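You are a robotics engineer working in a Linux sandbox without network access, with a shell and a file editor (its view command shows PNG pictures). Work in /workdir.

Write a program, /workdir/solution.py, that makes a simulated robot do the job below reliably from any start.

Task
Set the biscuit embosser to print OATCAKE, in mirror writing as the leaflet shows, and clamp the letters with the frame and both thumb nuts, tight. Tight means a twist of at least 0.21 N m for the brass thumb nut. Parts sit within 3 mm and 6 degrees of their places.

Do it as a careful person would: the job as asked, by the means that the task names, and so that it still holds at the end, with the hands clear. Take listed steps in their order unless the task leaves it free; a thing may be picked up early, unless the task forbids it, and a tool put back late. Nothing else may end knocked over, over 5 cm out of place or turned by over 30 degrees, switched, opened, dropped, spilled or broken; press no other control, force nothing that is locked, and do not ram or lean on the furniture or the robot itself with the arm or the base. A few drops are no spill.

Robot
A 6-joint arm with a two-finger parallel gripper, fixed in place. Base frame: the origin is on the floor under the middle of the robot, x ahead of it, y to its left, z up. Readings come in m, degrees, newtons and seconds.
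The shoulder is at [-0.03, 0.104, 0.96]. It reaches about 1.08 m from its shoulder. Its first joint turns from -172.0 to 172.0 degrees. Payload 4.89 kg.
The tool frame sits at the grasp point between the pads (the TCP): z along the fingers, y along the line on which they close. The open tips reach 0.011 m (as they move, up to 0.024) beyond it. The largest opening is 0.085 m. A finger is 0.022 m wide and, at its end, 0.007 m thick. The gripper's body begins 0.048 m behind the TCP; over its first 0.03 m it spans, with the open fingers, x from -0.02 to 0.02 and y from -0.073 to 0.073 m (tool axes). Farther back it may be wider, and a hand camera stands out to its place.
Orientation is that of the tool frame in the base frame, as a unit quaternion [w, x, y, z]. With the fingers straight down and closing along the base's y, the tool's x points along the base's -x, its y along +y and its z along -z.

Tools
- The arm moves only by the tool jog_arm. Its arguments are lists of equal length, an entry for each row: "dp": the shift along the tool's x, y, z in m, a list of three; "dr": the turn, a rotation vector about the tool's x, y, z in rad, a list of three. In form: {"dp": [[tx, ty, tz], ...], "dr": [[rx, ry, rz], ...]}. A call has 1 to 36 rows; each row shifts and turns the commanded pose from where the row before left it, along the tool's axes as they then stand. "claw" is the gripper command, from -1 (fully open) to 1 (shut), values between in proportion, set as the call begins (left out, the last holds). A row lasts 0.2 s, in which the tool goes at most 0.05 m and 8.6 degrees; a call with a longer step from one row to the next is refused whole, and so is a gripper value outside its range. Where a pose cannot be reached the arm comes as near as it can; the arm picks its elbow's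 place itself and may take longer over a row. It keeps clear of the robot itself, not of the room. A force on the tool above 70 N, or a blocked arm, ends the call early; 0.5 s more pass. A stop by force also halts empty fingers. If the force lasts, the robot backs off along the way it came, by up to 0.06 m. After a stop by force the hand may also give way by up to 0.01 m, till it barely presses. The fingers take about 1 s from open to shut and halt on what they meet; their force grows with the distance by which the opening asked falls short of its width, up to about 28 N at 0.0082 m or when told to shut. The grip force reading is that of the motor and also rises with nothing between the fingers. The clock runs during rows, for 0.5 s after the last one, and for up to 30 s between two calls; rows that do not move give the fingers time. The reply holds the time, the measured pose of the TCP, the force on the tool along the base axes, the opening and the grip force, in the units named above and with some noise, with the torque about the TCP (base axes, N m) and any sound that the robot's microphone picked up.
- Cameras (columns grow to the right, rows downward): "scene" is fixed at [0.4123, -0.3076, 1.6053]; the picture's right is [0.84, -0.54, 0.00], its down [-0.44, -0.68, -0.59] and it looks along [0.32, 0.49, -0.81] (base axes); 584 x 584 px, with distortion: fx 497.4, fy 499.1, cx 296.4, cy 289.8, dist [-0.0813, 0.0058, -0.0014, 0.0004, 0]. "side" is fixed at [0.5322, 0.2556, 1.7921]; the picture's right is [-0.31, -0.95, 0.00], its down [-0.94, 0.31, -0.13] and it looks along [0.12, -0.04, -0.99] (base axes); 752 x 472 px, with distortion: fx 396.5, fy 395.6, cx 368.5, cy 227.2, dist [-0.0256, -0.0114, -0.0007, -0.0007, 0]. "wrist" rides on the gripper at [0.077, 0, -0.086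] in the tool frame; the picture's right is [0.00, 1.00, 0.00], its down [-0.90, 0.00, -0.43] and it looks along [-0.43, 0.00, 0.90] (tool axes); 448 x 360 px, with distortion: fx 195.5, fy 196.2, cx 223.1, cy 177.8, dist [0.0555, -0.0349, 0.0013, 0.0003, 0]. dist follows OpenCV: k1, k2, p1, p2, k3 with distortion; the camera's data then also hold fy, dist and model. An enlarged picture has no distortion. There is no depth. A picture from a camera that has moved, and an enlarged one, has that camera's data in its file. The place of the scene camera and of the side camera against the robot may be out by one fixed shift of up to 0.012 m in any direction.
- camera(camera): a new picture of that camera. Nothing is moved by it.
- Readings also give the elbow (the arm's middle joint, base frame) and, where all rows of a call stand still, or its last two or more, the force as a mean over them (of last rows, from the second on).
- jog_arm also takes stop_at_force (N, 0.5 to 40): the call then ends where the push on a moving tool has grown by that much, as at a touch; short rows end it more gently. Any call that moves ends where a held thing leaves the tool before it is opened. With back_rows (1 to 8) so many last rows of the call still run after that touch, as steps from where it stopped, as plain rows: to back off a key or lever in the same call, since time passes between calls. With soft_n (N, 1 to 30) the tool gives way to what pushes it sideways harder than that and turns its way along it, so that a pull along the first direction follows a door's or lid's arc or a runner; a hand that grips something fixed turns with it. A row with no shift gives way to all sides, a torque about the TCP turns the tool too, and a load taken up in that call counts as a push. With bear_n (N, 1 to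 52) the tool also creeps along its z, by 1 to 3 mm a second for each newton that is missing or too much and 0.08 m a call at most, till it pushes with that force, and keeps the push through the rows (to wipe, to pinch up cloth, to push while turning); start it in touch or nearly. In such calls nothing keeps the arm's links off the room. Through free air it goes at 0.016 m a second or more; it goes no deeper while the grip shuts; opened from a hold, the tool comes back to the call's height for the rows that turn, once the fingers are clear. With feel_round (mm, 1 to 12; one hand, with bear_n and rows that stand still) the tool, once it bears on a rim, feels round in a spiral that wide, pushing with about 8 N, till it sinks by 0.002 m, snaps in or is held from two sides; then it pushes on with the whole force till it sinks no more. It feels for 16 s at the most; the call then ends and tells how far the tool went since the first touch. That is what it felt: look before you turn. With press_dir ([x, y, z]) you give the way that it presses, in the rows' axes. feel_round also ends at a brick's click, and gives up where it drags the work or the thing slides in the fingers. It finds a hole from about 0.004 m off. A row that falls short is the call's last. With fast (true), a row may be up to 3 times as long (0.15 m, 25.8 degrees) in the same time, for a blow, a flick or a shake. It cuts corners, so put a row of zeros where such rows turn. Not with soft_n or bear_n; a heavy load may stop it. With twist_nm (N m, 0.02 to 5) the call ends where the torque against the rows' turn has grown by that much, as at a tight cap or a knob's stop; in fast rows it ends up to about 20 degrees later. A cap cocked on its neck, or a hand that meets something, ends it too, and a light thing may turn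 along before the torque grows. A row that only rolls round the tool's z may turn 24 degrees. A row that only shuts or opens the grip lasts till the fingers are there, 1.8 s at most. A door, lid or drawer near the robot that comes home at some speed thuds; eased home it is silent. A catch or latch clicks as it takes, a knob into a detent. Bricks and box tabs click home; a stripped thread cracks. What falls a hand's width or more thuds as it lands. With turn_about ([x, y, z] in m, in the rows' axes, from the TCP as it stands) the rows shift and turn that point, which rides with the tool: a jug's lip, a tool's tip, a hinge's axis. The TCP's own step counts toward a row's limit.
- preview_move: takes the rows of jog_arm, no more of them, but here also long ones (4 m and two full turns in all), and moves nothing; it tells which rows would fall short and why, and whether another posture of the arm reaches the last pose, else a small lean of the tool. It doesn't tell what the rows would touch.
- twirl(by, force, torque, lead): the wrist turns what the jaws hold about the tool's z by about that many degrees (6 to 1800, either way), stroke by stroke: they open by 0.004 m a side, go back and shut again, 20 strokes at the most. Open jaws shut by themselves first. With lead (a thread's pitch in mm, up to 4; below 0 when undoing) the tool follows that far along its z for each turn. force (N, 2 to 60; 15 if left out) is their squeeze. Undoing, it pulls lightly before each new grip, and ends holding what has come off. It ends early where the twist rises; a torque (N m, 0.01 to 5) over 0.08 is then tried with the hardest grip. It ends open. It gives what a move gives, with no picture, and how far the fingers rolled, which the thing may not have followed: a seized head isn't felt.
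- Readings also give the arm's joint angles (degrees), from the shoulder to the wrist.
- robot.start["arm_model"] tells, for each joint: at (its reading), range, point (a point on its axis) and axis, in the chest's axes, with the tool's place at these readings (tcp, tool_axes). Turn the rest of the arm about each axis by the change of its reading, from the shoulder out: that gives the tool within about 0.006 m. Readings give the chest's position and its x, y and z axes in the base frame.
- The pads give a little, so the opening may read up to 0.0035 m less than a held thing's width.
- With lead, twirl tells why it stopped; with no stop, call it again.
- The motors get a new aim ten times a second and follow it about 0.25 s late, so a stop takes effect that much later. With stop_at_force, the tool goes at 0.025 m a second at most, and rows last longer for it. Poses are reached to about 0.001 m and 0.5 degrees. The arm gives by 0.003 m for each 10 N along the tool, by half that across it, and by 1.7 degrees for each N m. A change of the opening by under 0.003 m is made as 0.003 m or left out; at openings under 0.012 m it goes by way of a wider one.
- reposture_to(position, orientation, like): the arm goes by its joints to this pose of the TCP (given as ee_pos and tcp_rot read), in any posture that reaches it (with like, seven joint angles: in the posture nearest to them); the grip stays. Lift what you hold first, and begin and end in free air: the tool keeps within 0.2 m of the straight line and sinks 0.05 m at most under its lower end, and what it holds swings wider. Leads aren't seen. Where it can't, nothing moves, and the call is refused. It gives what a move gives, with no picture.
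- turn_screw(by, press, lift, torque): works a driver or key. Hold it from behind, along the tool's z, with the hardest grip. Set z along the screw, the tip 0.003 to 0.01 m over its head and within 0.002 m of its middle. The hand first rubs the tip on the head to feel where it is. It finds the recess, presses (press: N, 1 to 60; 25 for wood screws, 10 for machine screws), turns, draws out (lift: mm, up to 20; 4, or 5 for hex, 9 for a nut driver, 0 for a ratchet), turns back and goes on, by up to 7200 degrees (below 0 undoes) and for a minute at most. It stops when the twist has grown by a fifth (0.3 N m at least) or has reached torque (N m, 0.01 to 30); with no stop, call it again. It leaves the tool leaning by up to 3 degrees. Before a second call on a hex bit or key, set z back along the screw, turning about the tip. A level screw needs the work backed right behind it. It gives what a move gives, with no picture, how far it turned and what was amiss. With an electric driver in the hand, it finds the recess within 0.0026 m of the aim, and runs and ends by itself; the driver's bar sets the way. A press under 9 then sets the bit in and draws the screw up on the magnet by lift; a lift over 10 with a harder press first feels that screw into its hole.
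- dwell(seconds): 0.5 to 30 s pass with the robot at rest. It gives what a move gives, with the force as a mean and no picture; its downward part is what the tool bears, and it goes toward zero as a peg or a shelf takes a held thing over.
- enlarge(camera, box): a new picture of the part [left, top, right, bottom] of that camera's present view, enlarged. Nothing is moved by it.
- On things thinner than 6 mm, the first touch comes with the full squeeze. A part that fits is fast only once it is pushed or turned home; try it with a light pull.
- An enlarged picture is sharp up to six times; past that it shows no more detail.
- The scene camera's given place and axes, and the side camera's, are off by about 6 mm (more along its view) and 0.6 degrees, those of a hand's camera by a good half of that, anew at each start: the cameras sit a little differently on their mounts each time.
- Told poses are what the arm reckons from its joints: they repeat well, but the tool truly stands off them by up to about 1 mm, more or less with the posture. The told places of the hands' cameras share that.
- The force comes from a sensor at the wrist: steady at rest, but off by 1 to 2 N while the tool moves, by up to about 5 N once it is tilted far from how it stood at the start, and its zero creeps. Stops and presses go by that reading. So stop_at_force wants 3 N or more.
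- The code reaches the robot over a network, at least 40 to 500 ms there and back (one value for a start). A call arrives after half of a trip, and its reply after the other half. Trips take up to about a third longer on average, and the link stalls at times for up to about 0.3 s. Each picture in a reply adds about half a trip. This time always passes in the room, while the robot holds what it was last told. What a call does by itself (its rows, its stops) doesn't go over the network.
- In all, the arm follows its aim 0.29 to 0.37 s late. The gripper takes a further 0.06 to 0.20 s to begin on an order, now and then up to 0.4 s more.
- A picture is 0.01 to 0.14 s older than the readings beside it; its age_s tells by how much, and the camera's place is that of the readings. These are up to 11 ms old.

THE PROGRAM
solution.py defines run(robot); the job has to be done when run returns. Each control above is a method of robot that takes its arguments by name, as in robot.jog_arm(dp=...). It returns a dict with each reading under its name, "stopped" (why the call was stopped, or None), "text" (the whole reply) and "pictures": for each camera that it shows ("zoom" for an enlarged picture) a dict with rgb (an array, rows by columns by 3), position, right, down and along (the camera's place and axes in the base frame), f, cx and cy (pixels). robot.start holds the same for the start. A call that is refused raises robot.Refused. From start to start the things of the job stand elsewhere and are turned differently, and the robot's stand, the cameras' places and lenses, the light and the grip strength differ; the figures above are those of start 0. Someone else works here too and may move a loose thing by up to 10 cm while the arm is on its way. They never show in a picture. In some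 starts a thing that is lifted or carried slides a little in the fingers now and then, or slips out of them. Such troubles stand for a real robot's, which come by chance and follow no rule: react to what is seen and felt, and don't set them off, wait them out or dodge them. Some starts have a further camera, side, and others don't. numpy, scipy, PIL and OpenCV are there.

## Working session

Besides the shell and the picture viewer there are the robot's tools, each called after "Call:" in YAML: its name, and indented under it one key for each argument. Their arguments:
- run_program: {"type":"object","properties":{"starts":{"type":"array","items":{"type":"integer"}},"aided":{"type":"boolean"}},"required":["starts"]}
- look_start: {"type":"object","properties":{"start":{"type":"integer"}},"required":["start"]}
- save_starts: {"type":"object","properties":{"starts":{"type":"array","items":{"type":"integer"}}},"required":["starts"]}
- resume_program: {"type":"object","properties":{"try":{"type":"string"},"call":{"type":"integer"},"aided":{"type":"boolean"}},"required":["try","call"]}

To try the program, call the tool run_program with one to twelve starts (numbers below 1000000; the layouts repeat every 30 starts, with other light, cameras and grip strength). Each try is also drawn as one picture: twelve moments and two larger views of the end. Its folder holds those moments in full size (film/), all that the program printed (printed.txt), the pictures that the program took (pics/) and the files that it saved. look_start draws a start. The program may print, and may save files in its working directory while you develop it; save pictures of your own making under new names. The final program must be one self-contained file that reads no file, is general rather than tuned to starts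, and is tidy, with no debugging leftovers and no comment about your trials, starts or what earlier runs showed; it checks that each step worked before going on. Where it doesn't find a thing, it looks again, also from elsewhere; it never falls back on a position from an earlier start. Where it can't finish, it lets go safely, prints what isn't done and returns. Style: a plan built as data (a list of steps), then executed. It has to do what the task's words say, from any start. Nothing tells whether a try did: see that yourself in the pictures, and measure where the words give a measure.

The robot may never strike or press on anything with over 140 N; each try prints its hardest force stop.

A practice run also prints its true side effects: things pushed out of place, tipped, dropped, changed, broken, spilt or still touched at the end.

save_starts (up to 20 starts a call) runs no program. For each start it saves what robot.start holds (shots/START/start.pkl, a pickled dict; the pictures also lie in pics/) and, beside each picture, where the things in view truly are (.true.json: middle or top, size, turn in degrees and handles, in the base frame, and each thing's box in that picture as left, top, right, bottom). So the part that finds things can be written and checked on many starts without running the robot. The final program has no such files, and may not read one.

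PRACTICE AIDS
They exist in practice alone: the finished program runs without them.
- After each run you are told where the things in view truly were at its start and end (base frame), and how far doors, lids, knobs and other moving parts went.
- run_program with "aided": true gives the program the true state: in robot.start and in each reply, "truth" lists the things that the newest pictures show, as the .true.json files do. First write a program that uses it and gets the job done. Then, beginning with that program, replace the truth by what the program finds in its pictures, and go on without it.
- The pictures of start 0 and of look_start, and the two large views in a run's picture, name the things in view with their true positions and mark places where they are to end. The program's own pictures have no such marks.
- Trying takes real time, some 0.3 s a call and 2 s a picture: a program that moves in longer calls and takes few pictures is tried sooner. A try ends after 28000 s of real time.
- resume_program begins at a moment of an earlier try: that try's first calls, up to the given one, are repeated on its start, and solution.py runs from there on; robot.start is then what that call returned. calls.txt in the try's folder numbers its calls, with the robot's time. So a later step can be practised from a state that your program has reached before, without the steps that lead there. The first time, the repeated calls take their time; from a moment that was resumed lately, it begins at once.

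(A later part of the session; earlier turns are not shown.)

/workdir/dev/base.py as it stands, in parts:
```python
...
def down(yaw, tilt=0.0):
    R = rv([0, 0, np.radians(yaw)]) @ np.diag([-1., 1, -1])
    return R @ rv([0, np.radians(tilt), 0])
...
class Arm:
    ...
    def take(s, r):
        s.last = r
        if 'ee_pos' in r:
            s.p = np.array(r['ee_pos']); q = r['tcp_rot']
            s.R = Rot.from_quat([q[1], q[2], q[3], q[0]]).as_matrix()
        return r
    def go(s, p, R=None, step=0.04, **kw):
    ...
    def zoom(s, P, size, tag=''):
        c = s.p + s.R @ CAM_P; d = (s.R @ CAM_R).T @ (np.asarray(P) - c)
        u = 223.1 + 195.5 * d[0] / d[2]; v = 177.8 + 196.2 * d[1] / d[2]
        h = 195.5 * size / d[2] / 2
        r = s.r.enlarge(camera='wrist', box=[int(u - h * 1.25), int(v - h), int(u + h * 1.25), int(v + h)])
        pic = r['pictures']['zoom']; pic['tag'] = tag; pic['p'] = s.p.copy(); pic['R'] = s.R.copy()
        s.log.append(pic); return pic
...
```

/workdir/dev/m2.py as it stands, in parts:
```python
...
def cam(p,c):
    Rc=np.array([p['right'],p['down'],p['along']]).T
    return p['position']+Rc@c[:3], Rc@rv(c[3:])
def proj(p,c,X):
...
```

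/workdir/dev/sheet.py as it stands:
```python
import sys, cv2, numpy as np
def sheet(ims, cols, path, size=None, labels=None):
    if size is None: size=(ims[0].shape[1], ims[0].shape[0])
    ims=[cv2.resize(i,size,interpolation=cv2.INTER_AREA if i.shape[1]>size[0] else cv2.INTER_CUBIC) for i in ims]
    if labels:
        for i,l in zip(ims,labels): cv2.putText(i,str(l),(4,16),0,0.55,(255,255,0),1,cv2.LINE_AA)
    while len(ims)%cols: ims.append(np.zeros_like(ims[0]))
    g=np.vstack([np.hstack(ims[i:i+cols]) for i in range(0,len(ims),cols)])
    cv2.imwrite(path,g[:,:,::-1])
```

View /workdir/dev/a.png

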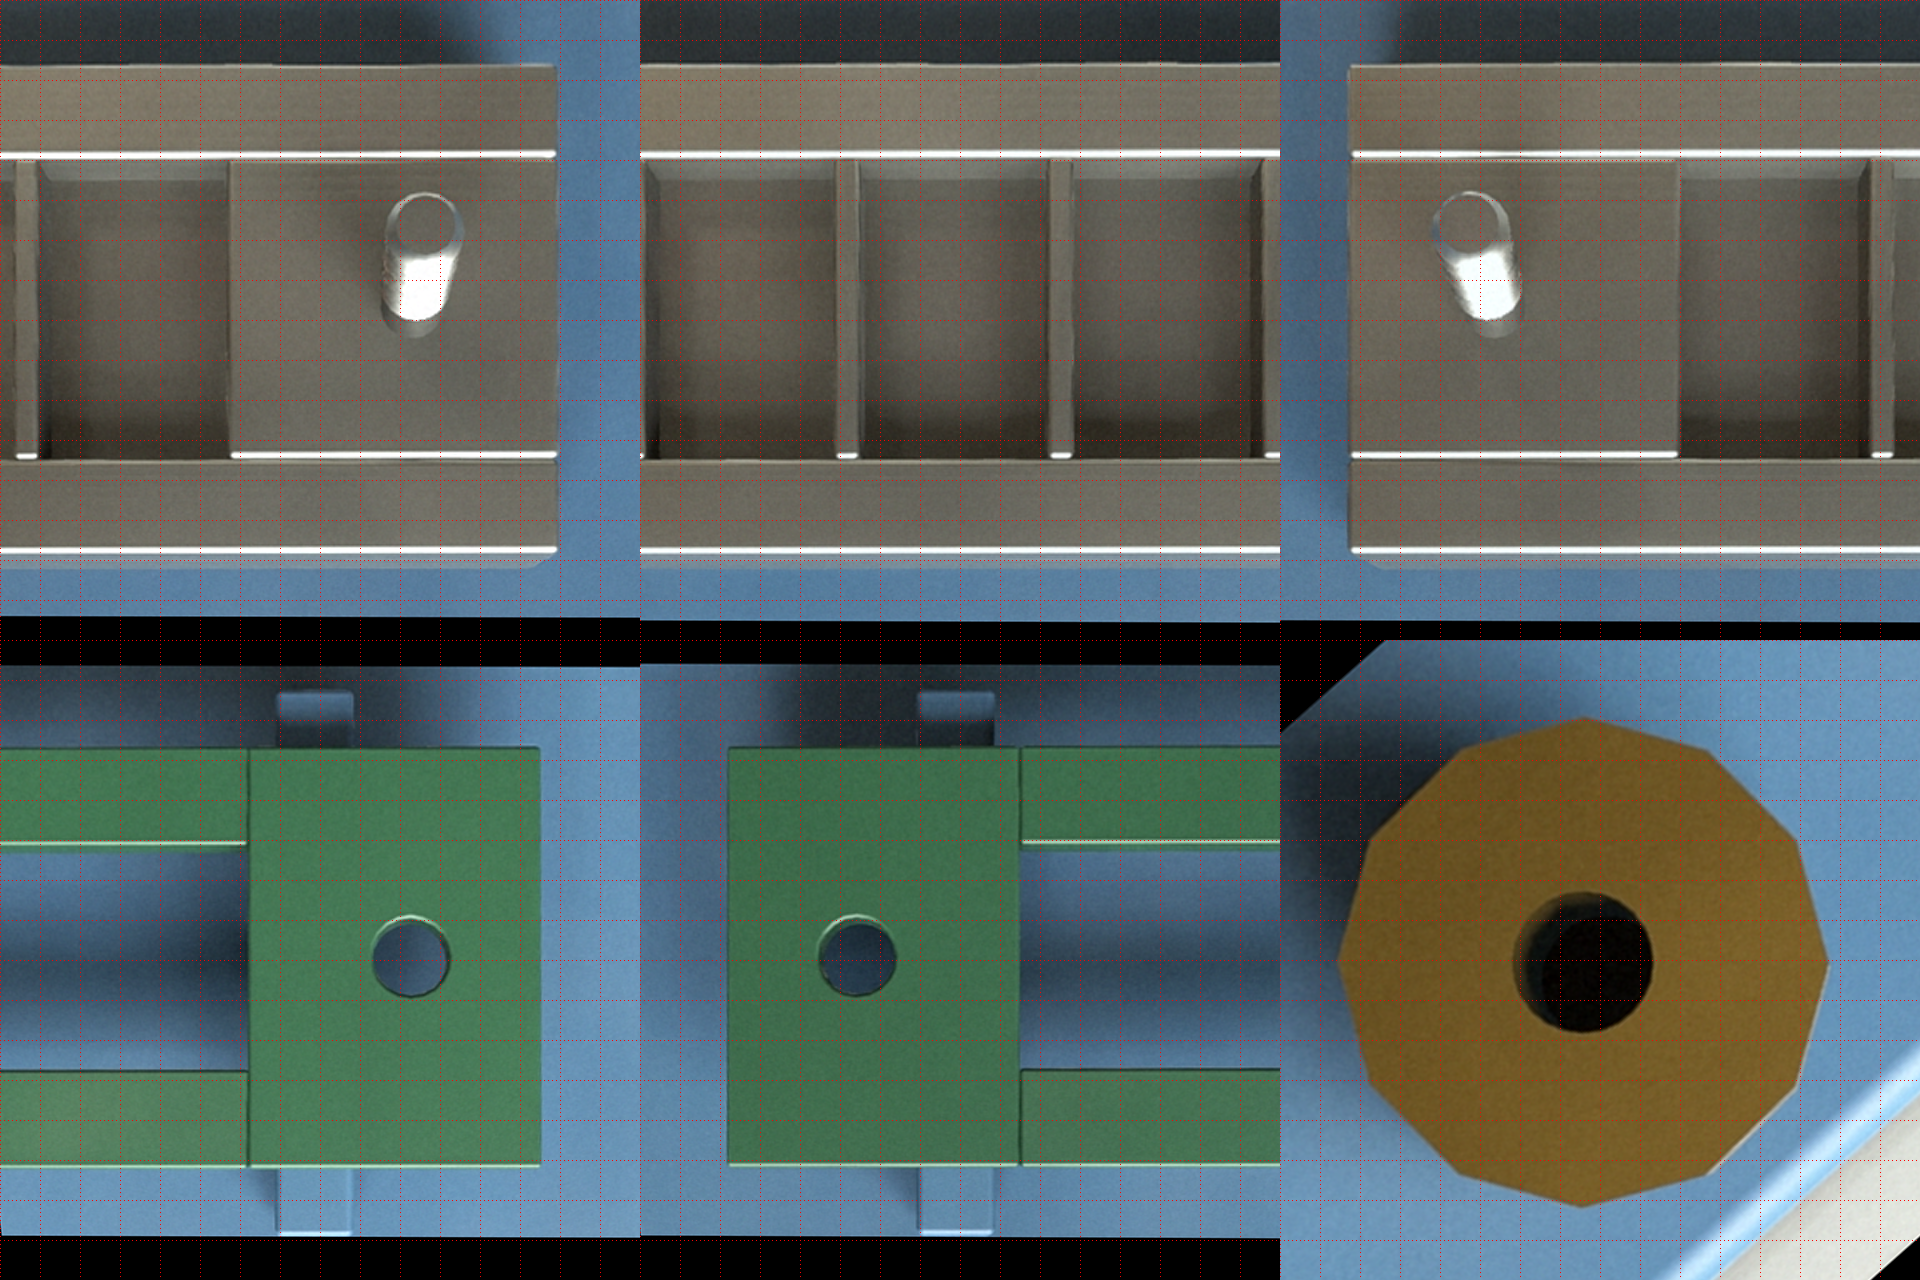

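View /workdir/dev/b.png

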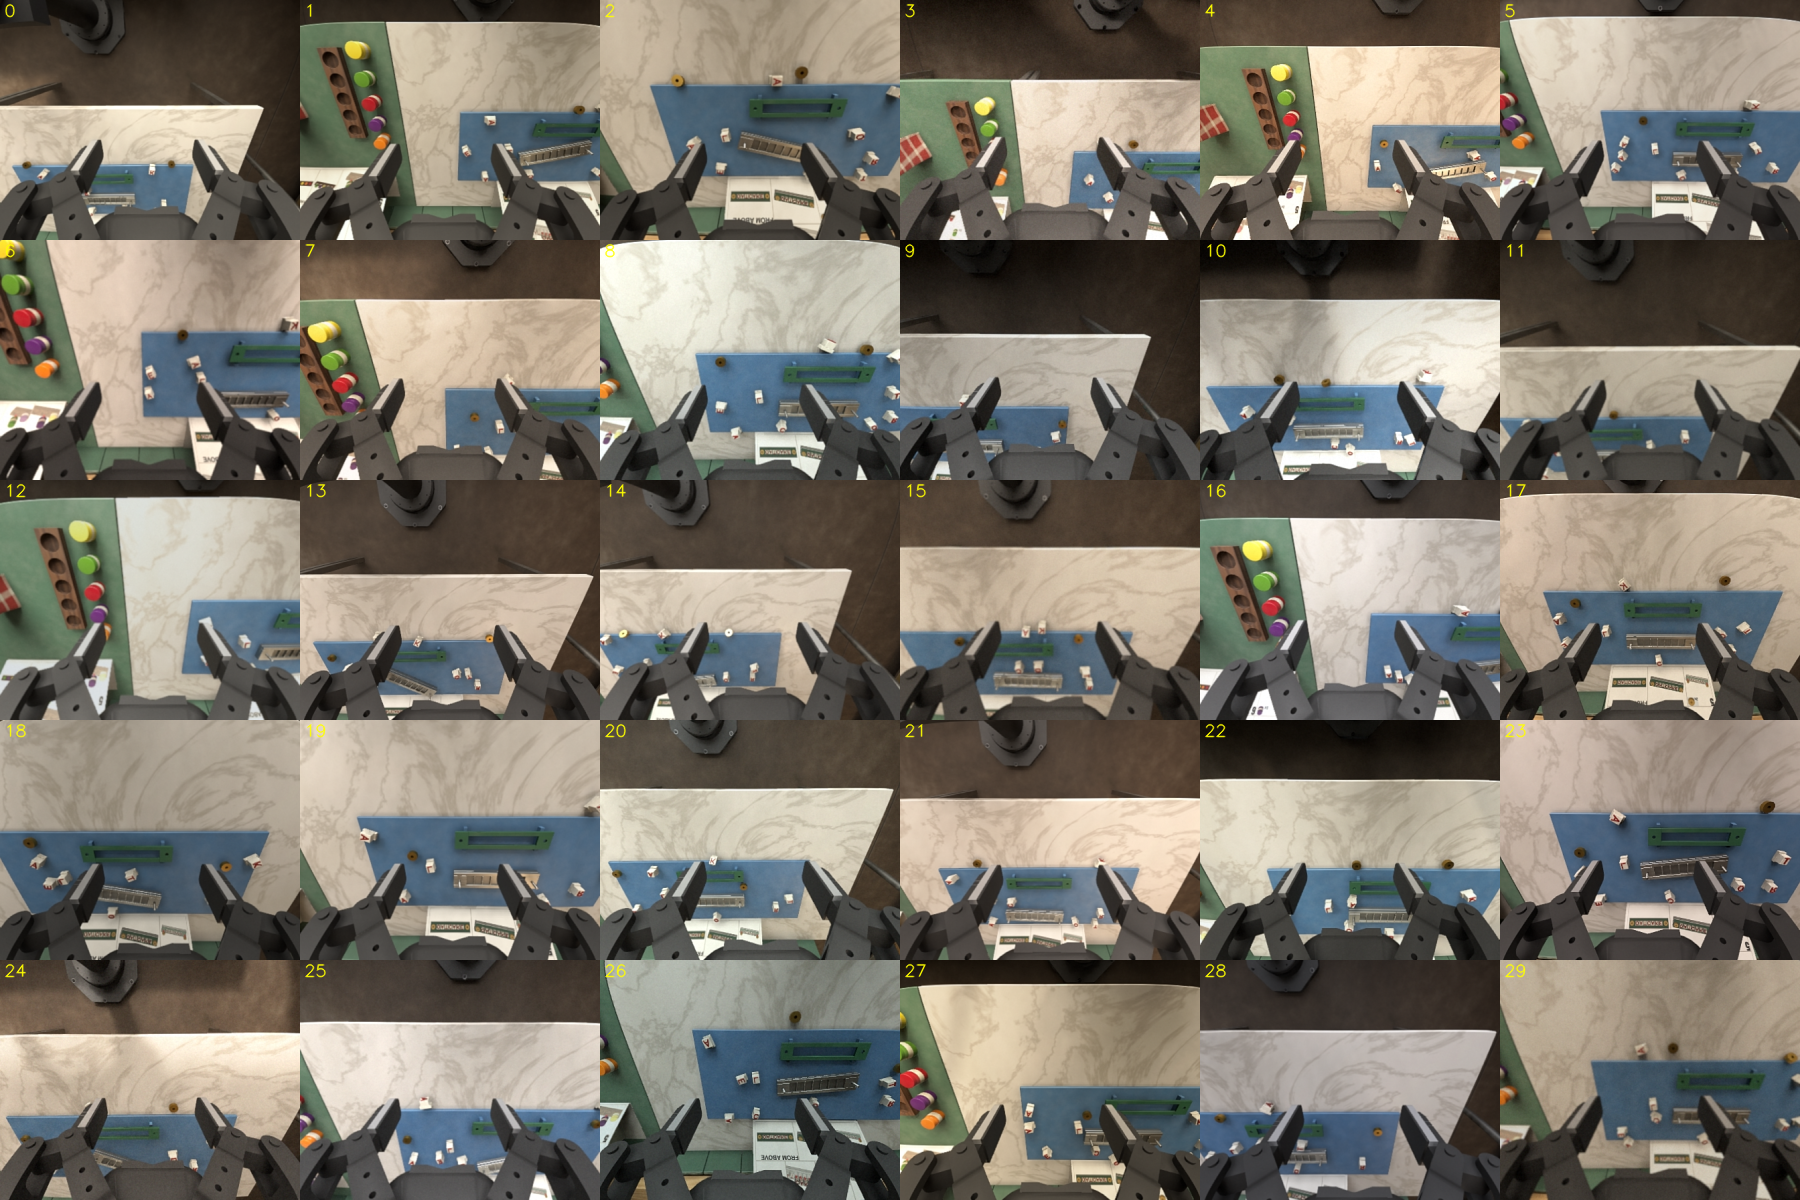

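```bash
mkdir -p /workdir/src && cd /workdir/src && cat > p0_head.py <<'EOF'
"""Sets the biscuit embosser to print OATCAKE and clamps the letters.

The wrist camera is calibrated on the spot, and every part is measured by
fitting its known shape to enlarged pictures.  The job is the list of steps
that make_plan() builds; each step is checked before the next one begins.
Lengths are in metres and angles in radians unless a name says otherwise.
"""
from dataclasses import dataclass
from itertools import product

import cv2
import numpy as np
from scipy.spatial.transform import Rotation

MM = 1e-3
DEG = np.pi / 180
X, Y, Z = np.eye(3)


class Trouble(Exception):
    """An action did not work out; the step may be tried again."""


# ---------------------------------------------------------------- poses

def turn(vector):
    """The 4x4 pose that only turns, by a rotation vector."""
    pose = np.eye(4)
    pose[:3, :3] = cv2.Rodrigues(np.asarray(vector, float))[0]
    return pose


def shift(vector):
    """The 4x4 pose that only shifts."""
    pose = np.eye(4)
    pose[:3, 3] = vector
    return pose


def from_axes(x, z, origin=(0, 0, 0)):
    """The pose with this z axis whose x axis is as near to x as can be."""
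    z = unit(z)
    x = unit(x - z * (x @ z))
    pose = shift(origin)
    pose[:3, :3] = np.column_stack([x, np.cross(z, x), z])
    return pose


def level_pose(origin, yaw):
    return shift(origin) @ turn(Z * yaw)


def inverse(pose):
    result = np.eye(4)
    result[:3, :3] = pose[:3, :3].T
    result[:3, 3] = -pose[:3, :3].T @ pose[:3, 3]
    return result


def apply(pose, points):
    return np.asarray(points) @ pose[:3, :3].T + pose[:3, 3]


def unit(vectors):
    vectors = np.asarray(vectors, float)
    return vectors / np.maximum(np.linalg.norm(vectors, axis=-1, keepdims=True), 1e-12)


def rotation_vector(pose):
    return Rotation.from_matrix(pose[:3, :3]).as_rotvec()


def gap(a, b):
    """Distance and angle between two poses."""
    between = inverse(a) @ b
    return np.linalg.norm(between[:3, 3]), np.linalg.norm(rotation_vector(between))


def yaw_of(pose):
    return np.arctan2(pose[1, 0], pose[0, 0])


def tilt_of(pose):
    return np.arccos(np.clip(pose[2, 2], -1, 1))


def heading(angle):
    return np.array([np.cos(angle), np.sin(angle), 0.0])


EOF
cat > p1_shapes.py <<'EOF'
# ---------------------------------------------------------------- shapes

WHITE, RED, STEEL, GREEN, BRASS, BLUE, HOLE, BLACK = range(8)


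class Shape:
    """A rigid body of convex prisms: (outline, bottom, top, colour), in mm."""

    def __init__(self, prisms, spacing=1.5, bevel=0.0):
        self.prisms = [(np.asarray(outline, float) * MM, low * MM, high * MM, colour)
                       for outline, low, high, colour in prisms]
        self.bevel = bevel * MM
        normals, offsets, self.first_face, self.corners, edges = [], [], [], [], []
        for outline, low, high, colour in self.prisms:
            count = len(outline)
            under = np.column_stack([outline, np.full(count, low)])
            over = np.column_stack([outline, np.full(count, high)])
            sides = unit(np.cross(np.roll(under, -1, 0) - under, Z))
            self.first_face.append(len(offsets))
            normals += [*sides, Z, -Z]
            offsets += [*np.sum(sides * under, 1), high, -low]
            self.corners.append(np.vstack([under, over]))
            for i in range(count):
                j = (i + 1) % count
                edges += [(over[i], over[j], sides[i], Z, colour),
                          (under[i], under[j], sides[i], -Z, colour),
                          (under[j], over[j], sides[i], sides[j], colour)]
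        self.normals, self.offsets = np.array(normals), np.array(offsets)
        self.colours = np.array([prism[3] for prism in self.prisms])
        everything = np.vstack(self.corners)
        self.middle = (everything.min(0) + everything.max(0)) / 2
        self.radius = np.linalg.norm(everything - self.middle, axis=1).max()
        self._sample_edges(edges, spacing * MM)

    def _sample_edges(self, edges, spacing):
        rows = []
        for number, (start, end, left, right, colour) in enumerate(edges):
            length = np.linalg.norm(end - start)
            if length < 0.3 * MM:
                continue
            count = max(1, round(length / spacing))
            for share in (np.arange(count) + 0.5) / count:
                rows.append([*(start + share * (end - start)), *((end - start) / length),
                             *left, *right, colour, number])
        rows = np.array(rows)
        self.edge_points, self.edge_ways = rows[:, 0:3], rows[:, 3:6]
        self.edge_faces = rows[:, 6:9], rows[:, 9:12]
        self.edge_colours, self.edge_numbers = rows[:, 12].astype(int), rows[:, 13].astype(int)

    def distance(self, points):
        """A lower bound on each point's distance from the body; below 0 inside."""
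        beyond = points @ self.normals.T - self.offsets
        return np.maximum.reduceat(beyond, self.first_face, axis=1).min(1)

    def cast(self, origin, rays):
        """Range (inf for a miss), colour and face normal where each ray first hits."""
        slope = rays @ self.normals.T
        slope[np.abs(slope) < 1e-9] = 1e-9
        crossing = (self.offsets - self.normals @ origin) / slope
        entering = np.where(slope < 0, crossing, -np.inf)
        enters = np.maximum.reduceat(entering, self.first_face, axis=1)
        leaves = np.minimum.reduceat(np.where(slope > 0, crossing, np.inf), self.first_face, axis=1)
        enters[(enters > leaves) | (enters < 0)] = np.inf
        ranges = enters.min(1)
        return ranges, self.colours[enters.argmin(1)], self.normals[(entering == ranges[:, None]).argmax(1)]


def box(xs, ys, zs, colour):
    (x0, x1), (y0, y1) = sorted(xs), sorted(ys)
    return [(x0, y0), (x1, y0), (x1, y1), (x0, y1)], min(zs), max(zs), colour


def disc(x, radius, zs, colour, sides=16):
    angles = np.arange(sides) * 2 * np.pi / sides
    return np.column_stack([x + radius * np.cos(angles), radius * np.sin(angles)]), *zs, colour


def stroke(start, end):
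    """One raised bar of a letter."""
    way = unit(np.subtract(end, start))
    side = 1.5 * np.array([-way[1], way[0]])
    start, end = start - 0.75 * way, end + 0.75 * way
    return [start - side, end - side, end + side, start + side], 28, 31, RED


# The mirrored letters as lines on a block's face, in mm, with y towards the letter's top.
GLYPHS = {
    "O": [[(-3.5, 9), (3.5, 9), (7, 4.5), (7, -4.5), (3.5, -9), (-3.5, -9), (-7, -4.5), (-7, 4.5), (-3.5, 9)]],
    "A": [[(-7, -9), (0, 9), (7, -9)], [(-4.5, -3), (4.5, -3)]],
    "T": [[(-7, 9), (7, 9)], [(0, 9), (0, -9)]],
    "C": [[(-7, 5.4), (-3.5, 9), (3.5, 9), (7, 4.5), (7, -4.5), (3.5, -9), (-3.5, -9), (-7, -5.4)]],
    "K": [[(5.6, 9), (5.6, -9)], [(5.6, -1), (-7, 9)], [(1, 2), (-7, -9)]],
    "E": [[(-6.3, 9), (5.6, 9), (5.6, -9), (-6.3, -9)], [(5.6, 0), (-3.5, 0)]],
    "L": [[(5.6, 9), (5.6, -9), (-6.3, -9)]],
    "R": [[(5.6, -9), (5.6, 9), (-3.5, 9), (-6.3, 6), (-6.3, 3), (-3.5, 0), (5.6, 0)], [(-1, 0), (-7, -9)]],
}
POCKET_PITCH, STUD_X = 26.2, 111.7


def block_shape(lines):
    body = [box((-11, 11), (-18, 18), (0, 8), WHITE), box((-11, 11), (-13, 13), (8, 28), WHITE)]
    return Shape(body + [stroke(*pair) for line in lines for pair in zip(line, line[1:])], 1.0, 0.5)


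def bed_shape():
    prisms = [box((-130, 130), (-30, 30), (0, 10), STEEL)]
    for sign in (-1, 1):
        prisms += [box((-130, 130), (sign * 18.6, sign * 30), (10, 18), STEEL),
                   box((sign * (3.5 * POCKET_PITCH - 1.5), sign * 130), (-18.6, 18.6), (10, 18), STEEL),
                   disc(sign * STUD_X, 4, (18, 47), STEEL)]
    for x in (np.arange(6) - 2.5) * POCKET_PITCH:
        prisms.append(box((x - 1.5, x + 1.5), (-18.6, 18.6), (10, 18), STEEL))
    return Shape(prisms, 2.0, 0.5)


def frame_shape():
    prisms = []
    for sign in (-1, 1):
        prisms += [box((-91.5, 91.5), (sign * 14, sign * 26), (0, 6), GREEN),
                   box((sign * 91.5, sign * 128), (-26, 26), (0, 6), GREEN),
                   disc(sign * STUD_X, 4.8, (6, 6.02), HOLE)]
    return Shape(prisms, 2.0, 0.3)


def nut_shape():
    return Shape([disc(0, 15, (0, 16), BRASS, 12), disc(0, 4.3, (16, 16.02), HOLE),
                  disc(0, 4.3, (-0.02, 0), HOLE)], 1.0)


SHAPES = {letter: block_shape(lines) for letter, lines in GLYPHS.items()}
SHAPES.update(bed=bed_shape(), frame=frame_shape(), nut=nut_shape(),
              board=Shape([box((-390, 390), (-170, 170), (-10, 0), BLUE)], 8.0, 2.0))


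@dataclass(eq=False)
class Thing:
    """A body and its pose in the base frame.  Every part's origin is under its middle."""
    kind: str
    pose: np.ndarray

    @property
    def shape(self):
        return SHAPES[self.kind]

    @property
    def middle(self):
        return apply(self.pose, self.shape.middle)


def tip_reach(opening):
    """How far the finger tips stand beyond the TCP; the fingers swing on links."""
    return np.sqrt(0.0571 ** 2 - (opening / 2 - 0.0049) ** 2) - 0.0325


def hand_shape(opening, spacing=50.0):
    """The gripper and its camera in the tool frame."""
    half, tip = opening / 2 / MM, tip_reach(opening) / MM
    prisms = [box((-20, 20), (-45, 45), (-78, -48), BLACK), disc(0, 45, (-190, -78), BLACK, 8),
              box((40, 103), (-14, 14), (-135, -78), BLACK), box((-68, -35), (-20, 20), (-125, -72), BLACK)]
    for sign in (-1, 1):
        prisms += [box((-11, 11), (sign * half, sign * (half + 7)), (tip - 38, tip), BLACK),
                   box((-8, 8), (sign * (half + 7), sign * (half + 14)), (tip - 38, tip - 2), BLACK),
                   box((-20, 20), (sign * half, sign * (half + 33)), (tip - 62, tip - 38), BLACK),
                   box((-15, 15), (sign * 20, sign * 73), (-100, tip - 62), BLACK)]
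    return Shape(prisms, spacing)


EOF
cat > p2_vision.py <<'EOF'
# ---------------------------------------------------------------- pictures

class Lens:
    """What is known about a camera beyond what its pictures tell."""

    def __init__(self):
        self.mount = np.eye(4)
        self.gains = np.ones(3, np.float32)


class View:
    """An enlarged picture, and the bodies (shape, pose) that were in its way."""

    def __init__(self, picture, lens, hand=None):
        self.lens = lens
        self.told = shift(picture["position"])
        axes = np.column_stack([picture[axis] for axis in ("right", "down", "along")])
        self.told[:3, :3] = Rotation.from_matrix(axes).as_matrix()
        self.f, self.centre = picture["f"], np.array([picture["cx"], picture["cy"]])
        self.rgb = cv2.GaussianBlur(np.asarray(picture["rgb"], np.float32), (0, 0), 0.8)
        self.size = np.array(self.rgb.shape[1::-1])
        self.hand = [hand] if hand else []

    @property
    def pose(self):
        return self.told @ self.lens.mount

    @property
    def origin(self):
        return self.pose[:3, 3]

    def project(self, points):
        local = apply(inverse(self.pose), points)
        return self.centre + self.f * local[..., :2] / np.maximum(local[..., 2:], 1e-6)

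    def rays(self, pixels):
        flat = (np.asarray(pixels, float) - self.centre) / self.f
        return unit(np.concatenate([flat, np.ones_like(flat[..., :1])], -1) @ self.pose[:3, :3].T)

    def on_level(self, pixels, z):
        rays = self.rays(pixels)
        return self.origin + rays * (z - self.origin[2]) / rays[..., 2:]

    def pixel_size(self, points):
        return apply(inverse(self.pose), points)[..., 2] / self.f

    def inside(self, pixels, margin=0):
        return np.all((pixels >= margin) & (pixels <= self.size - 1 - margin), axis=-1)

    def shows(self, points, margin=0):
        """Which of the points lie in the picture and not behind the hand."""
        points = np.atleast_2d(points)
        ranges = cast(self.hand, self.origin, unit(points - self.origin))[0]
        return self.inside(self.project(points), margin) & (ranges > np.linalg.norm(points - self.origin, axis=1))

    def mask(self, colour):
        r, g, b = np.moveaxis(self.rgb * self.lens.gains + 4, -1, 0)
        if colour == RED:
            return (r > 1.65 * g) & (r > 1.5 * b) & (g < 1.45 * b) & (r > g + 22)
        if colour == BRASS:
            return (r > 1.75 * b) & (g > 1.45 * b) & (r > g) & (r < 1.7 * g) & (r > b + 20)
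        if colour == GREEN:
            return (g > 1.25 * r) & (g > 1.12 * b) & (g > r + 8)
        return (b > 1.25 * r) & (b > 1.08 * g) & (b > r + 8)


def sample(image, pixels):
    """The image at fractional pixels, given as a grid (rows, columns, 2)."""
    return cv2.remap(np.asarray(image, np.float32), np.asarray(pixels, np.float32), None, cv2.INTER_LINEAR)


def cast(bodies, origin, rays):
    """Range, colour and normal of each ray's first hit among bodies (shape, pose)."""
    ranges, colours, normals = np.full(len(rays), np.inf), np.full(len(rays), -1), np.zeros((len(rays), 3))
    for shape, pose in bodies:
        towards = apply(pose, shape.middle) - origin
        near = np.nonzero(np.linalg.norm(np.cross(rays, towards), axis=1) < shape.radius)[0]
        if len(near):
            hit, colour, normal = shape.cast(apply(inverse(pose), origin), rays[near] @ pose[:3, :3])
            first = hit < ranges[near]
            near = near[first]
            ranges[near], colours[near], normals[near] = hit[first], colour[first], normal[first] @ pose[:3, :3].T
    return ranges, colours, normals


# ---------------------------------------------------------------- fitting a shape to pictures

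# The mix of r, g and b that rises on entering a patch of each colour.
COLOUR_STEP = {RED: (0.9, -0.9, 0.0), GREEN: (-0.5, 1.5, -1.0)}


class Outline:
    """The points on a body's edges that one view ought to show."""

    def __init__(self, view, shape, pose, others):
        self.view = view
        points = apply(pose, shape.edge_points)
        pixel = np.median(view.pixel_size(points))
        rays = unit(points - view.origin)
        across = np.cross(rays, shape.edge_ways @ pose[:3, :3].T)
        kept = np.nonzero(view.inside(view.project(points), 4) & (np.linalg.norm(across, axis=1) > 0.3))[0]
        hidden = cast([(shape, pose), *others, *view.hand], view.origin, rays[kept])[0]
        kept = kept[hidden > np.linalg.norm(points[kept] - view.origin, axis=1) - 0.15 * MM]
        points, across, own = points[kept], unit(across[kept]), shape.edge_colours[kept]

        step = across * max(0.4 * MM, 1.5 * pixel)
        (range_a, colour_a, normal_a), (range_b, colour_b, normal_b) = (
            cast([(shape, pose)], view.origin, unit(points + sign * step - view.origin)) for sign in (1, -1))
        border = (colour_a != colour_b) & ((colour_a == own) | (colour_b == own))
        jump = np.abs(np.minimum(range_a, 9) - np.minimum(range_b, 9)) > 4 * MM
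        fold = (colour_a == own) & (colour_b == own) & (jump | (np.sum(normal_a * normal_b, 1) < 0.7))
        coloured = np.isin(own, list(COLOUR_STEP))
        useful = (border & ((own != WHITE) | ((colour_a != RED) & (colour_b != RED)))) | (fold & ~coloured)
        for sign in (4, -4):
            beside = unit(points + sign * step - view.origin)
            useful &= cast(view.hand, view.origin, beside)[0] > np.linalg.norm(points - view.origin, axis=1)

        local = across @ pose[:3, :3]
        left, right = (faces[kept] for faces in shape.edge_faces)
        outward = local * np.sign(np.sum(local * (left + right), 1))[:, None]
        grazing = (np.sum(outward * left, 1) > 0) & (np.sum(outward * right, 1) > 0)
        rounding = np.where(grazing[:, None], outward, unit(left + right)) - (left + right)
        rounding[np.sum(left * right, 1) > 0.5] = 0
        self.points = (shape.edge_points[kept] + shape.bevel * rounding)[useful]
        self.across = (local * np.where(colour_b == own, -1, 1)[:, None])[useful]
        self.colours, self.numbers = own[useful], shape.edge_numbers[kept][useful]
        self.weights = np.where(coloured, 1.0, np.where(border, 0.6, 0.25))[useful]

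    def search(self, pose, reach, slip=(0, 0)):
        """Looks across each edge, up to reach (m) to either side, for the step that shows it."""
        view, points = self.view, apply(pose, self.points)
        pixels = view.project(points)
        self.normals = unit(view.project(points + 1e-4 * self.across @ pose[:3, :3].T) - pixels)
        pixels = pixels + slip
        span = max(2.5, reach / np.median(view.pixel_size(points)))
        offsets = np.linspace(-span, span, 2 * int(min(span * 1.5, 30)) + 1)
        lines = pixels[:, None] + offsets[:, None] * self.normals[:, None]
        step = max(0.75, offsets[1] - offsets[0]) * self.normals[:, None]
        rise = (sample(view.rgb, lines + step) - sample(view.rgb, lines - step)) * view.lens.gains
        smooth, count = rise.copy(), np.ones(len(rise))
        for by in (-1, 1):
            same = np.roll(self.numbers, by) == self.numbers
            smooth[same] += np.roll(rise, by, 0)[same]
            count += same
        smooth /= count[:, None, None]
        strength = np.linalg.norm(smooth, axis=2) / 1.7
        for colour, mix in COLOUR_STEP.items():
            strength[self.colours == colour] = np.maximum(smooth[self.colours == colour] @ np.float32(mix), 0)
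        strength[~view.inside(lines, 2)] = 0
        peaks = (strength[:, 1:-1] >= strength[:, :-2]) & (strength[:, 1:-1] > strength[:, 2:])
        appeal = peaks * np.sqrt(strength[:, 1:-1]) * np.exp(-(offsets[1:-1] / span) ** 2)
        best, rows = appeal.argmax(1) + 1, np.arange(len(points))
        before, top, after = (strength[rows, best + i] for i in (-1, 0, 1))
        vertex = np.clip(0.5 * (before - after) / np.minimum(before - 2 * top + after, -1e-6), -0.5, 0.5)
        self.found = pixels + (offsets[best] + vertex * (offsets[1] - offsets[0]))[:, None] * self.normals
        self.trust = (appeal.max(1) > 0) * np.clip((top - 2.0) / 6.0, 0, 1)

    def residuals(self, pose, slip=(0, 0)):
        """Misfit in pixels, and its slopes for a twist of the body and of the camera."""
        view, points = self.view, apply(pose, self.points)
        local = apply(inverse(view.pose), points)
        misfit = np.sum((view.project(points) + slip - self.found) * self.normals, 1)
        depth = -np.sum(self.normals * local[:, :2], 1) / local[:, 2]
        slope = np.column_stack([self.normals, depth]) * view.f / local[:, 2:]
        in_body = slope @ view.pose[:3, :3].T @ pose[:3, :3]
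        return (misfit, np.hstack([in_body, np.cross(self.points, in_body)]),
                -np.hstack([slope, np.cross(local, slope)]))


# How far a fit may stray from its guess: shifts along, then turns about, the body's x, y and z.
FREE = (0.02, 0.02, 0.02, 0.5, 0.5, 0.5)
LEVEL = (0.02, 0.02, 0.02, 1e-6, 1e-6, 0.5)
SLIDING = (0.02, 0.02, 1e-7, 1e-6, 1e-6, 0.5)
MOUNT_PLAY = (3 * MM,) * 3 + (0.5 * DEG,) * 3
POSE_SCATTER = 0.15 * MM


def twist_of(pose):
    return np.concatenate([pose[:3, 3], rotation_vector(pose)])


def fit(shape, guess, views, others=(), play=FREE, reaches=(3, 1.5, 0.8, 0.5), calibrate=False):
    """Moves a shape onto its edges in the views, searching as far as each of reaches (mm) in turn.

    Returns the pose and the share of its edges that were found there.  With
    calibrate, the mount of the views' camera is fitted as well.
    """
    pose, lens, slips = guess.copy(), views[0].lens, np.zeros((len(views), 2))
    scatter = [POSE_SCATTER / view.pixel_size(apply(guess, shape.middle)) for view in views]
    stiffness = np.concatenate([play, MOUNT_PLAY if calibrate else [1e-9] * 6, np.repeat(scatter, 2)]) ** -2.0
    outlines = []
    for stage, reach in enumerate(reaches):
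        if stage == 0 or reaches[stage - 1] > 1:
            outlines = [(i, Outline(view, shape, pose, others)) for i, view in enumerate(views)]
            outlines = [(i, outline) for i, outline in outlines if len(outline.points) >= 8]
        if not outlines:
            return guess, 0.0
        for _ in range(2):
            for i, outline in outlines:
                outline.search(pose, reach * MM, slips[i])
            for _ in range(3):
                strayed = np.concatenate([twist_of(inverse(guess) @ pose), twist_of(lens.mount) * calibrate,
                                          slips.ravel()])
                normal, pull = np.diag(stiffness), stiffness * strayed
                for i, outline in outlines:
                    misfit, body, camera = outline.residuals(pose, slips[i])
                    slopes = np.zeros((len(misfit), len(stiffness)))
                    slopes[:, :12] = np.hstack([body, camera])
                    slopes[:, 12 + 2 * i:14 + 2 * i] = outline.normals
                    scale = max(0.7, 0.3 * reach * MM / POSE_SCATTER * scatter[i])
                    weights = outline.weights * outline.trust / (1 + (misfit / scale) ** 2) / scale ** 2 / 4
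                    normal += slopes.T @ (slopes * weights[:, None])
                    pull += slopes.T @ (weights * misfit)
                size = np.sqrt(np.diag(normal))
                step = -np.linalg.solve(normal / np.outer(size, size), pull / size) / size
                pose = pose @ shift(step[:3]) @ turn(step[3:6])
                if calibrate:
                    lens.mount = lens.mount @ shift(step[6:9]) @ turn(step[9:12])
                slips += step[12:].reshape(-1, 2)
    found = total = 0.0
    for i, outline in outlines:
        allowed = max(1.0, 0.3 * MM / POSE_SCATTER * scatter[i])
        close = np.abs(outline.residuals(pose, slips[i])[0]) < allowed
        found += np.sum(outline.weights * outline.trust * close)
        total += np.sum(outline.weights)
    return pose, found / total


EOF
cat > /workdir/dev/lib.py <<'EOF'
import glob
for _f in sorted(glob.glob('/workdir/src/p[0-9]*.py')):
    exec(compile(open(_f).read(), _f, 'exec'))
import pickle, time, json
from sheet import sheet
def draw(view, shape, pose, others=(), scale=2):
    im = cv2.resize(np.clip(view.rgb,0,255).astype(np.uint8), None, fx=scale, fy=scale, interpolation=cv2.INTER_CUBIC)
    o = Outline(view, shape, pose, others)
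    if len(o.points):
        for (u,v),w in zip(view.project(apply(pose,o.points)), o.weights):
            cv2.circle(im, (int(((u+.5)*scale-.5)*16), int(((v+.5)*scale-.5)*16)), 14, (0,255,0) if w>0.5 else (255,0,255), -1, cv2.LINE_AA, 4)
    return im
def show(T): return '%s yaw %.2f tilt %.2f'%(np.round(T[:3,3]*1e3,2), yaw_of(T)/DEG, tilt_of(T)/DEG)
EOF
cd /workdir/dev && cat > t1.py <<'EOF'
from lib import *
L=pickle.load(open('../runs/005_start8/log.pkl','rb'))
lens=Lens(); lens.mount=shift([-2.9e-3,0.26e-3,-2.7e-3])@turn([1.2e-2,-5.1e-3,2.5e-3])
V=[View(p,lens) for p in L]
t=time.time()
vs=V[16:22]+[V[9]]
T,s=fit(SHAPES['T'],level_pose([.795,.376,.75],101*DEG),vs,calibrate=True,reaches=(3,2,1.5,.8,.5)); print(show(T),s,np.round(twist_of(lens.mount)*1e3,2),time.time()-t)
ims=[draw(v,SHAPES['T'],T) for v in vs[:3]]
vs=V[0:3]+V[22:30]; t=time.time()
T,s=fit(SHAPES['bed'],level_pose([.865,.15,.75],-90*DEG),vs,calibrate=True,reaches=(3,2,1.5,.8,.5)); print(show(T),s,np.round(twist_of(lens.mount)*1e3,2),time.time()-t)
ims+=[draw(v,SHAPES['bed'],T) for v in (V[0],V[22],V[25])]
sheet(ims,3,'a.png',(672,537))
EOF
python3 t1.py
```

```text
[797.15 376.81 749.59] yaw 101.10 tilt 0.17 0.8138399396413158 [-3.58 -2.39 -0.4   3.56 -0.93  4.33] 0.16564273834228516
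[865.58 150.73 749.05] yaw -89.99 tilt 0.60 0.663323980821858 [-3.46 -1.79  0.07 13.19 -2.3   4.36] 0.39127516746520996
```

View /workdir/dev/a.png

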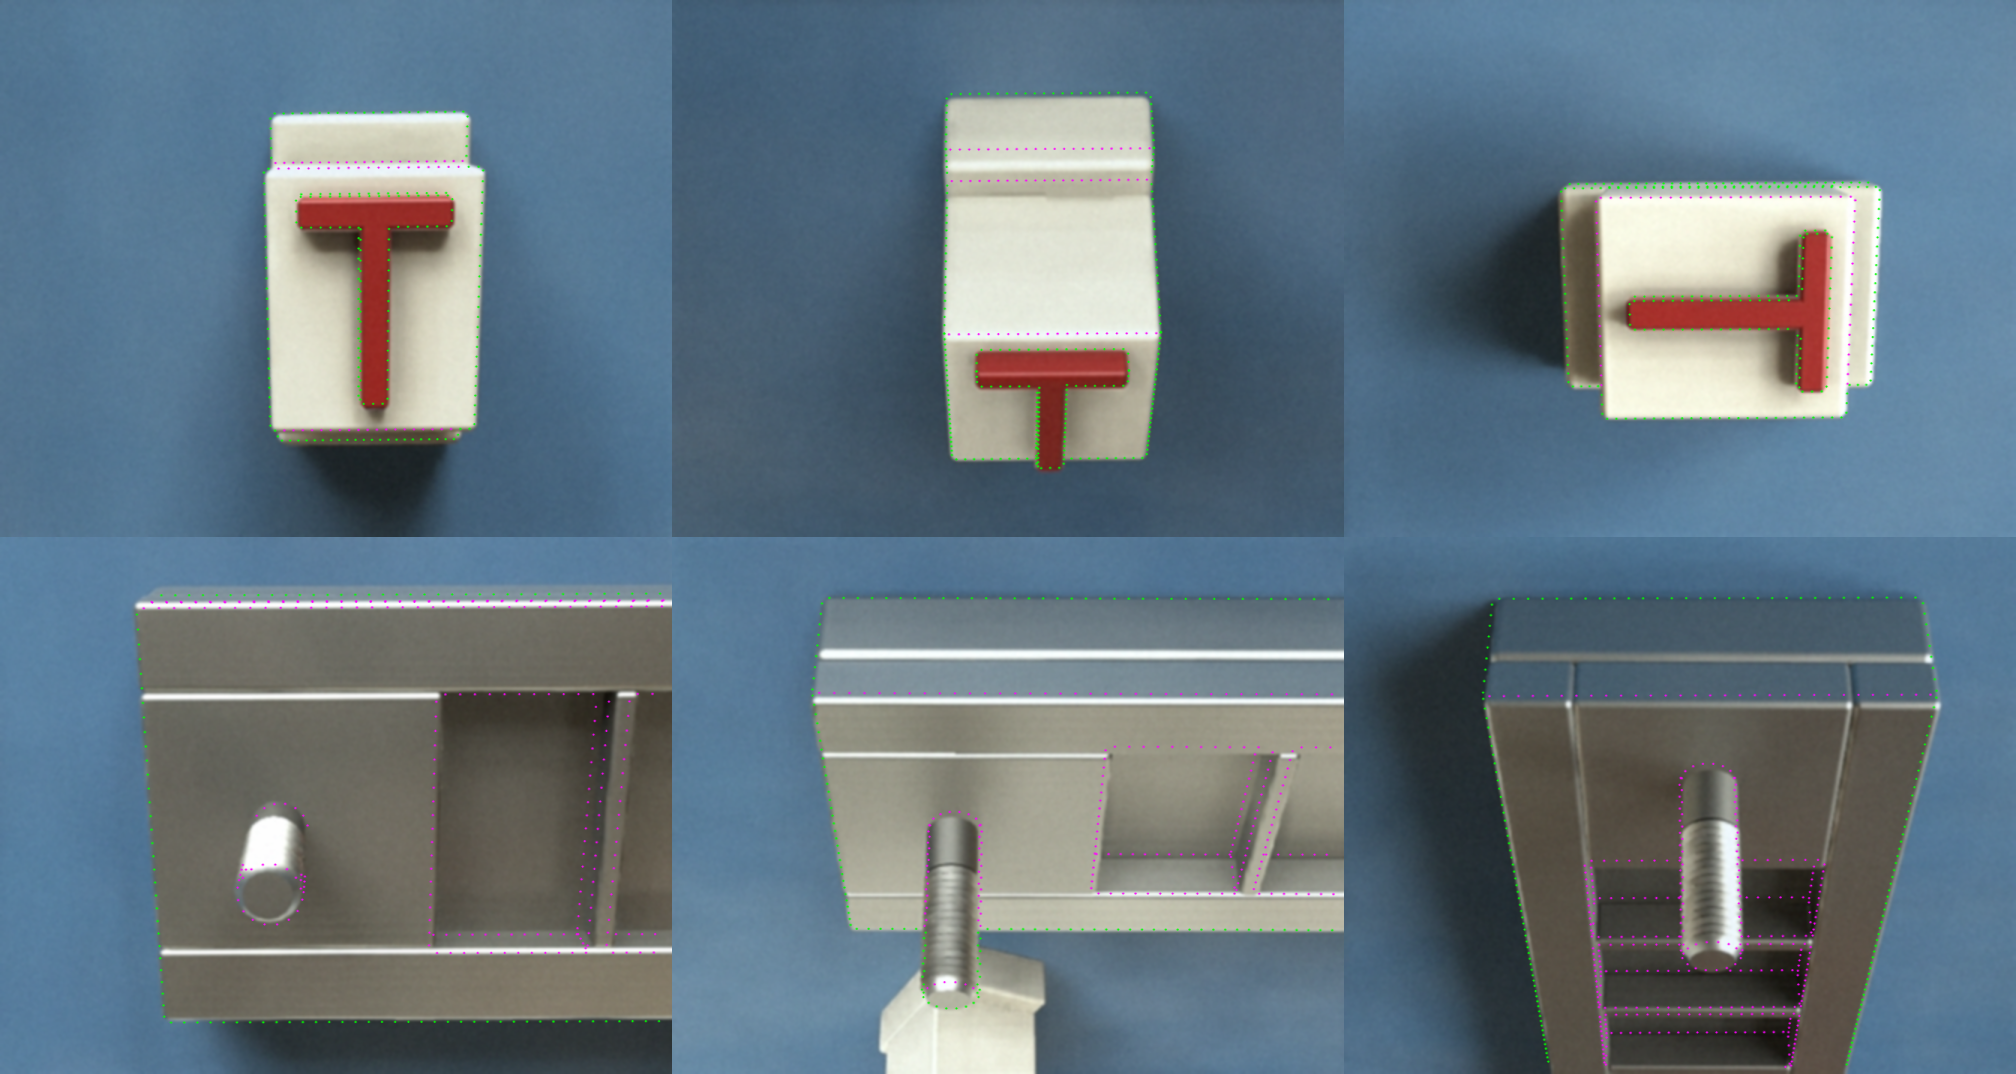

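```bash
cd /workdir && cat dev/base.py > solution.py; cat >> solution.py <<'EOF'
def run(robot):
    a = Arm(robot)
    T = {}
    for t in robot.start['truth']:
        T.setdefault(t['name'].replace('letter ','').replace(' block',''), []).append(np.array(t['centre']))
    f = T['clamp frame'][0]
    T['r'] = [np.array([f[0]+0.18, f[1]+0.27, 0.766])]; T['l'] = [np.array([f[0]+0.09, f[1]-0.2, 0.766])]
    a.go([0.7, 0.15, 0.95], down(0))
    def shot(P, yaw, tilt, dist, off, size, tag):
        a.view(P, yaw, tilt, dist, off); a.take(robot.dwell(seconds=0.6)); a.zoom(P, size, tag)
    def around(P, size, tag, d=0.19):
        a.go([a.p[0], a.p[1], 0.92], down(0))
        shot(P, 0, 0, d, 25, size, tag); shot(P, 0, -25, d+0.02, 0, size, tag)
        shot(P, 90, 0, d+0.03, -15, size, tag); shot(P, 90, 0, d, 10, size, tag)
        a.go([a.p[0], a.p[1], 0.92], down(0))
        shot(P, -90, 0, d+0.03, -15, size, tag); shot(P, -90, 0, d, 10, size, tag)
    for n in ['a','c','l','t','k','o','r','e','brass thumb nut']:
        around(T[n][-1], 0.06, n)
    for name in ['embosser bed', 'clamp frame']:
        c = T[name][0].copy(); c[2] = 0.77
        for dy in (-0.1, 0, 0.1):
            around(c + [0, dy, 0], 0.085, name)
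    pickle.dump(a.log, open('log.pkl', 'wb'))
EOF
```

```text
(no output)
```

Call:
run_program:
  starts: [19]
  aided: true

```text
start 19: the program ran to its end; ended at 400 s after 301 calls; force stops 0; side effects: none; picture: runs/007_start19/film.png
truly, at the start (base frame, m): embosser bed middle [0.765, 0.25, 0.774], turned -90.0 degrees; letter o block middle [0.855, 0.428, 0.766], turned 122.0 degrees; letter a block middle [0.841, -0.046, 0.766], turned 109.0 degrees; letter t block middle [0.738, 0.605, 0.765], turned 34.0 degrees; letter c block middle [0.83, 0.374, 0.766], turned 149.0 degrees; letter a block middle [0.613, -0.113, 0.766], turned -21.0 degrees; letter k block middle [0.532, 0.473, 0.755], turned 54.0 degrees; letter e block middle [0.829, -0.095, 0.766], turned 88.0 degrees; clamp frame middle [0.625, 0.25, 0.767], turned -90.0 degrees; brass thumb nut middle [0.657, 0.592, 0.758], turned 96.0 degrees; brass thumb nut middle [0.679, -0.002, 0.758], turned 25.0 degrees; letter l block middle [0.715, 0.05, 0.766], turned -81.0 degrees; blue prep board middle [0.735, 0.25, 0.752], turned -90.0 degrees
truly, at the end (base frame, m): embosser bed middle [0.765, 0.25, 0.774], turned -90.0 degrees; letter o block middle [0.855, 0.428, 0.766], turned 122.0 degrees; letter a block middle [0.841, -0.046, 0.766], turned 109.0 degrees; letter t block middle [0.738, 0.605, 0.765], turned 34.0 degrees; letter c block middle [0.83, 0.374, 0.766], turned 149.0 degrees; letter a block middle [0.613, -0.113, 0.766], turned -21.0 degrees; letter k block middle [0.532, 0.473, 0.755], turned 54.0 degrees; letter e block middle [0.829, -0.095, 0.766], turned 88.0 degrees; clamp frame middle [0.625, 0.25, 0.767], turned -90.0 degrees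; brass thumb nut middle [0.657, 0.592, 0.758], turned 96.0 degrees; brass thumb nut middle [0.679, -0.002, 0.758], turned 25.0 degrees; blue prep board middle [0.735, 0.25, 0.752], turned -90.0 degrees; letter r block middle [0.805, 0.52, 0.766], turned -94.0 degrees; letter l block middle [0.715, 0.05, 0.766], turned -81.0 degrees; embosser leaflet middle [1.009, 0.235, 0.873], turned -90.0 degrees
truly, parts that move: counter bell button slides from 0 (shut) to 4 (open) mm: -0 at the start, -0 to -0 on the way, -0 at the end; queue back button slides from 0 (shut) to 4 (open) mm: -0 at the start, -0 to -0 on the way, -0 at the end; next customer button slides from 0 (shut) to 4 (open) mm: -0 at the start, -0 to -0 on the way, -0 at the end
25  0.1238 0.8671] err mm [-0.5  1.7  0.2] deg [ 0.16  0.   -0.16] None [-0.8, 21.8, 0.0, 106.9, 128.5, 90.0, 88.9] [0.0, 0.3, -0.6] 0.0851
go [0.6245 0.1256 0.92  ] err mm [ 0.3 -0.4  0.2] deg [ 0.   -0.23  0.23] None [-0.9, 17.4, 0.0, 103.9, 121.5, 90.0, -0.7] [-0.2, -0.2, -0.7] 0.0851
go [0.7003 0.25   0.874 ] err mm [-0.8  0.  -0.4] deg [ 0.11  0.   -0.23] None [10.1, 33.6, 0.0, 86.7, 120.3, 90.1, 10.0] [-0.2, -0.1, -0.4] 0.0851
go [0.5691 0.25   0.8581] err mm [-0.1 -0.2  1.2] deg [-0.14  0.04 -0.09] None [15.2, 19.8, 0.0, 125.6, 169.7, 96.2, 13.7] [-0.6, 0.0, -0.4] 0.0851
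go [0.625  0.1841 0.8513] err mm [-0.4 -0.1 -0.4] deg [-0.16  0.    0.32] None [5.0, 24.9, 0.0, 105.2, 130.0, 90.0, -84.7] [-0.1, 0.1, -0.8] 0.0851
go [0.625  0.2762 0.8671] err mm [ 0.2 -0.5 -0.6] deg [-0.32  0.16 -0.16] None [13.8, 27.6, 0.0, 97.9, 125.1, 90.1, -76.4] [-0.2, -0.5, -0.6] 0.0851
go [0.6252 0.2757 0.92  ] err mm [-0.8  0.5  0.8] deg [ 0.23 -0.11  0.11] None [13.8, 23.5, 0.0, 95.0, 118.5, 90.3, 14.0] [-0.1, 0.1, -1.0] 0.0851
go [0.625  0.3159 0.8513] err mm [ 0.8  0.2 -0.7] deg [-0.32  0.16 -0.32] None [17.2, 30.8, 0.0, 95.8, 126.8, 89.9, 107.0] [-0.2, -0.1, -0.3] 0.0851
go [0.625  0.2238 0.8671] err mm [-0.7  0.3  0.4] deg [0.32 0.16 0.  ] None [8.8, 25.0, 0.0, 101.9, 126.6, 89.8, 98.8] [-0.4, 0.2, -0.6] 0.0851
go [0.6243 0.2241 0.92  ] err mm [ 0.1  0.5 -0.1] deg [0.   0.   0.34] None [9.0, 21.0, 0.0, 98.7, 119.7, 90.0, 9.2] [-0.1, -0.3, -0.8] 0.0851
go [0.7003 0.35   0.874 ] err mm [ 0.4 -0.6 -0.5] deg [ 0.23 -0.34 -0.11] None [18.1, 38.8, 0.0, 77.9, 117.0, 90.3, 18.1] [-0.5, -0.1, -0.4] 0.0851
go [0.5691 0.35   0.8581] err mm [-0.9 -0.1  1. ] deg [-0.11  0.04  0.02] None [26.2, 25.1, 0.0, 116.0, 163.7, 100.6, 24.0] [-0.6, 0.1, -0.1] 0.0851
go [0.625  0.2841 0.8513] err mm [ 0.1 -0.4 -0.2] deg [-0.08 -0.08  0.16] None [14.4, 29.1, 0.0, 98.3, 127.3, 89.9, -75.5] [-0.6, 0.2, -0.5] 0.0851
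go [0.625  0.3762 0.8671] err mm [ 0.1  0.1 -0.4] deg [0.   0.32 0.16] None [22.3, 33.3, 0.0, 88.5, 121.6, 90.2, -67.4] [-0.5, -0.1, -0.8] 0.0851
go [0.6251 0.3762 0.92  ] err mm [-0.4  0.2 -0.6] deg [ 0.11 -0.11 -0.11] None [22.3, 29.7, 0.0, 85.6, 115.4, 90.2, 22.3] [-0.4, 0.0, -1.3] 0.0851
go [0.625  0.4159 0.8513] err mm [ 0.8  0.2 -0.2] deg [ 0.32 -0.16 -0.16] None [25.3, 37.2, 0.0, 84.4, 121.2, 90.0, 115.3] [-0.1, -0.3, -0.4] 0.0851
go [0.625  0.3238 0.8671] err mm [-1.  -0.3 -1. ] deg [-0.08  0.24  0.32] None [17.9, 29.9, 0.0, 94.4, 124.4, 89.8, 108.1] [-0.2, 0.1, -0.7] 0.0851
```

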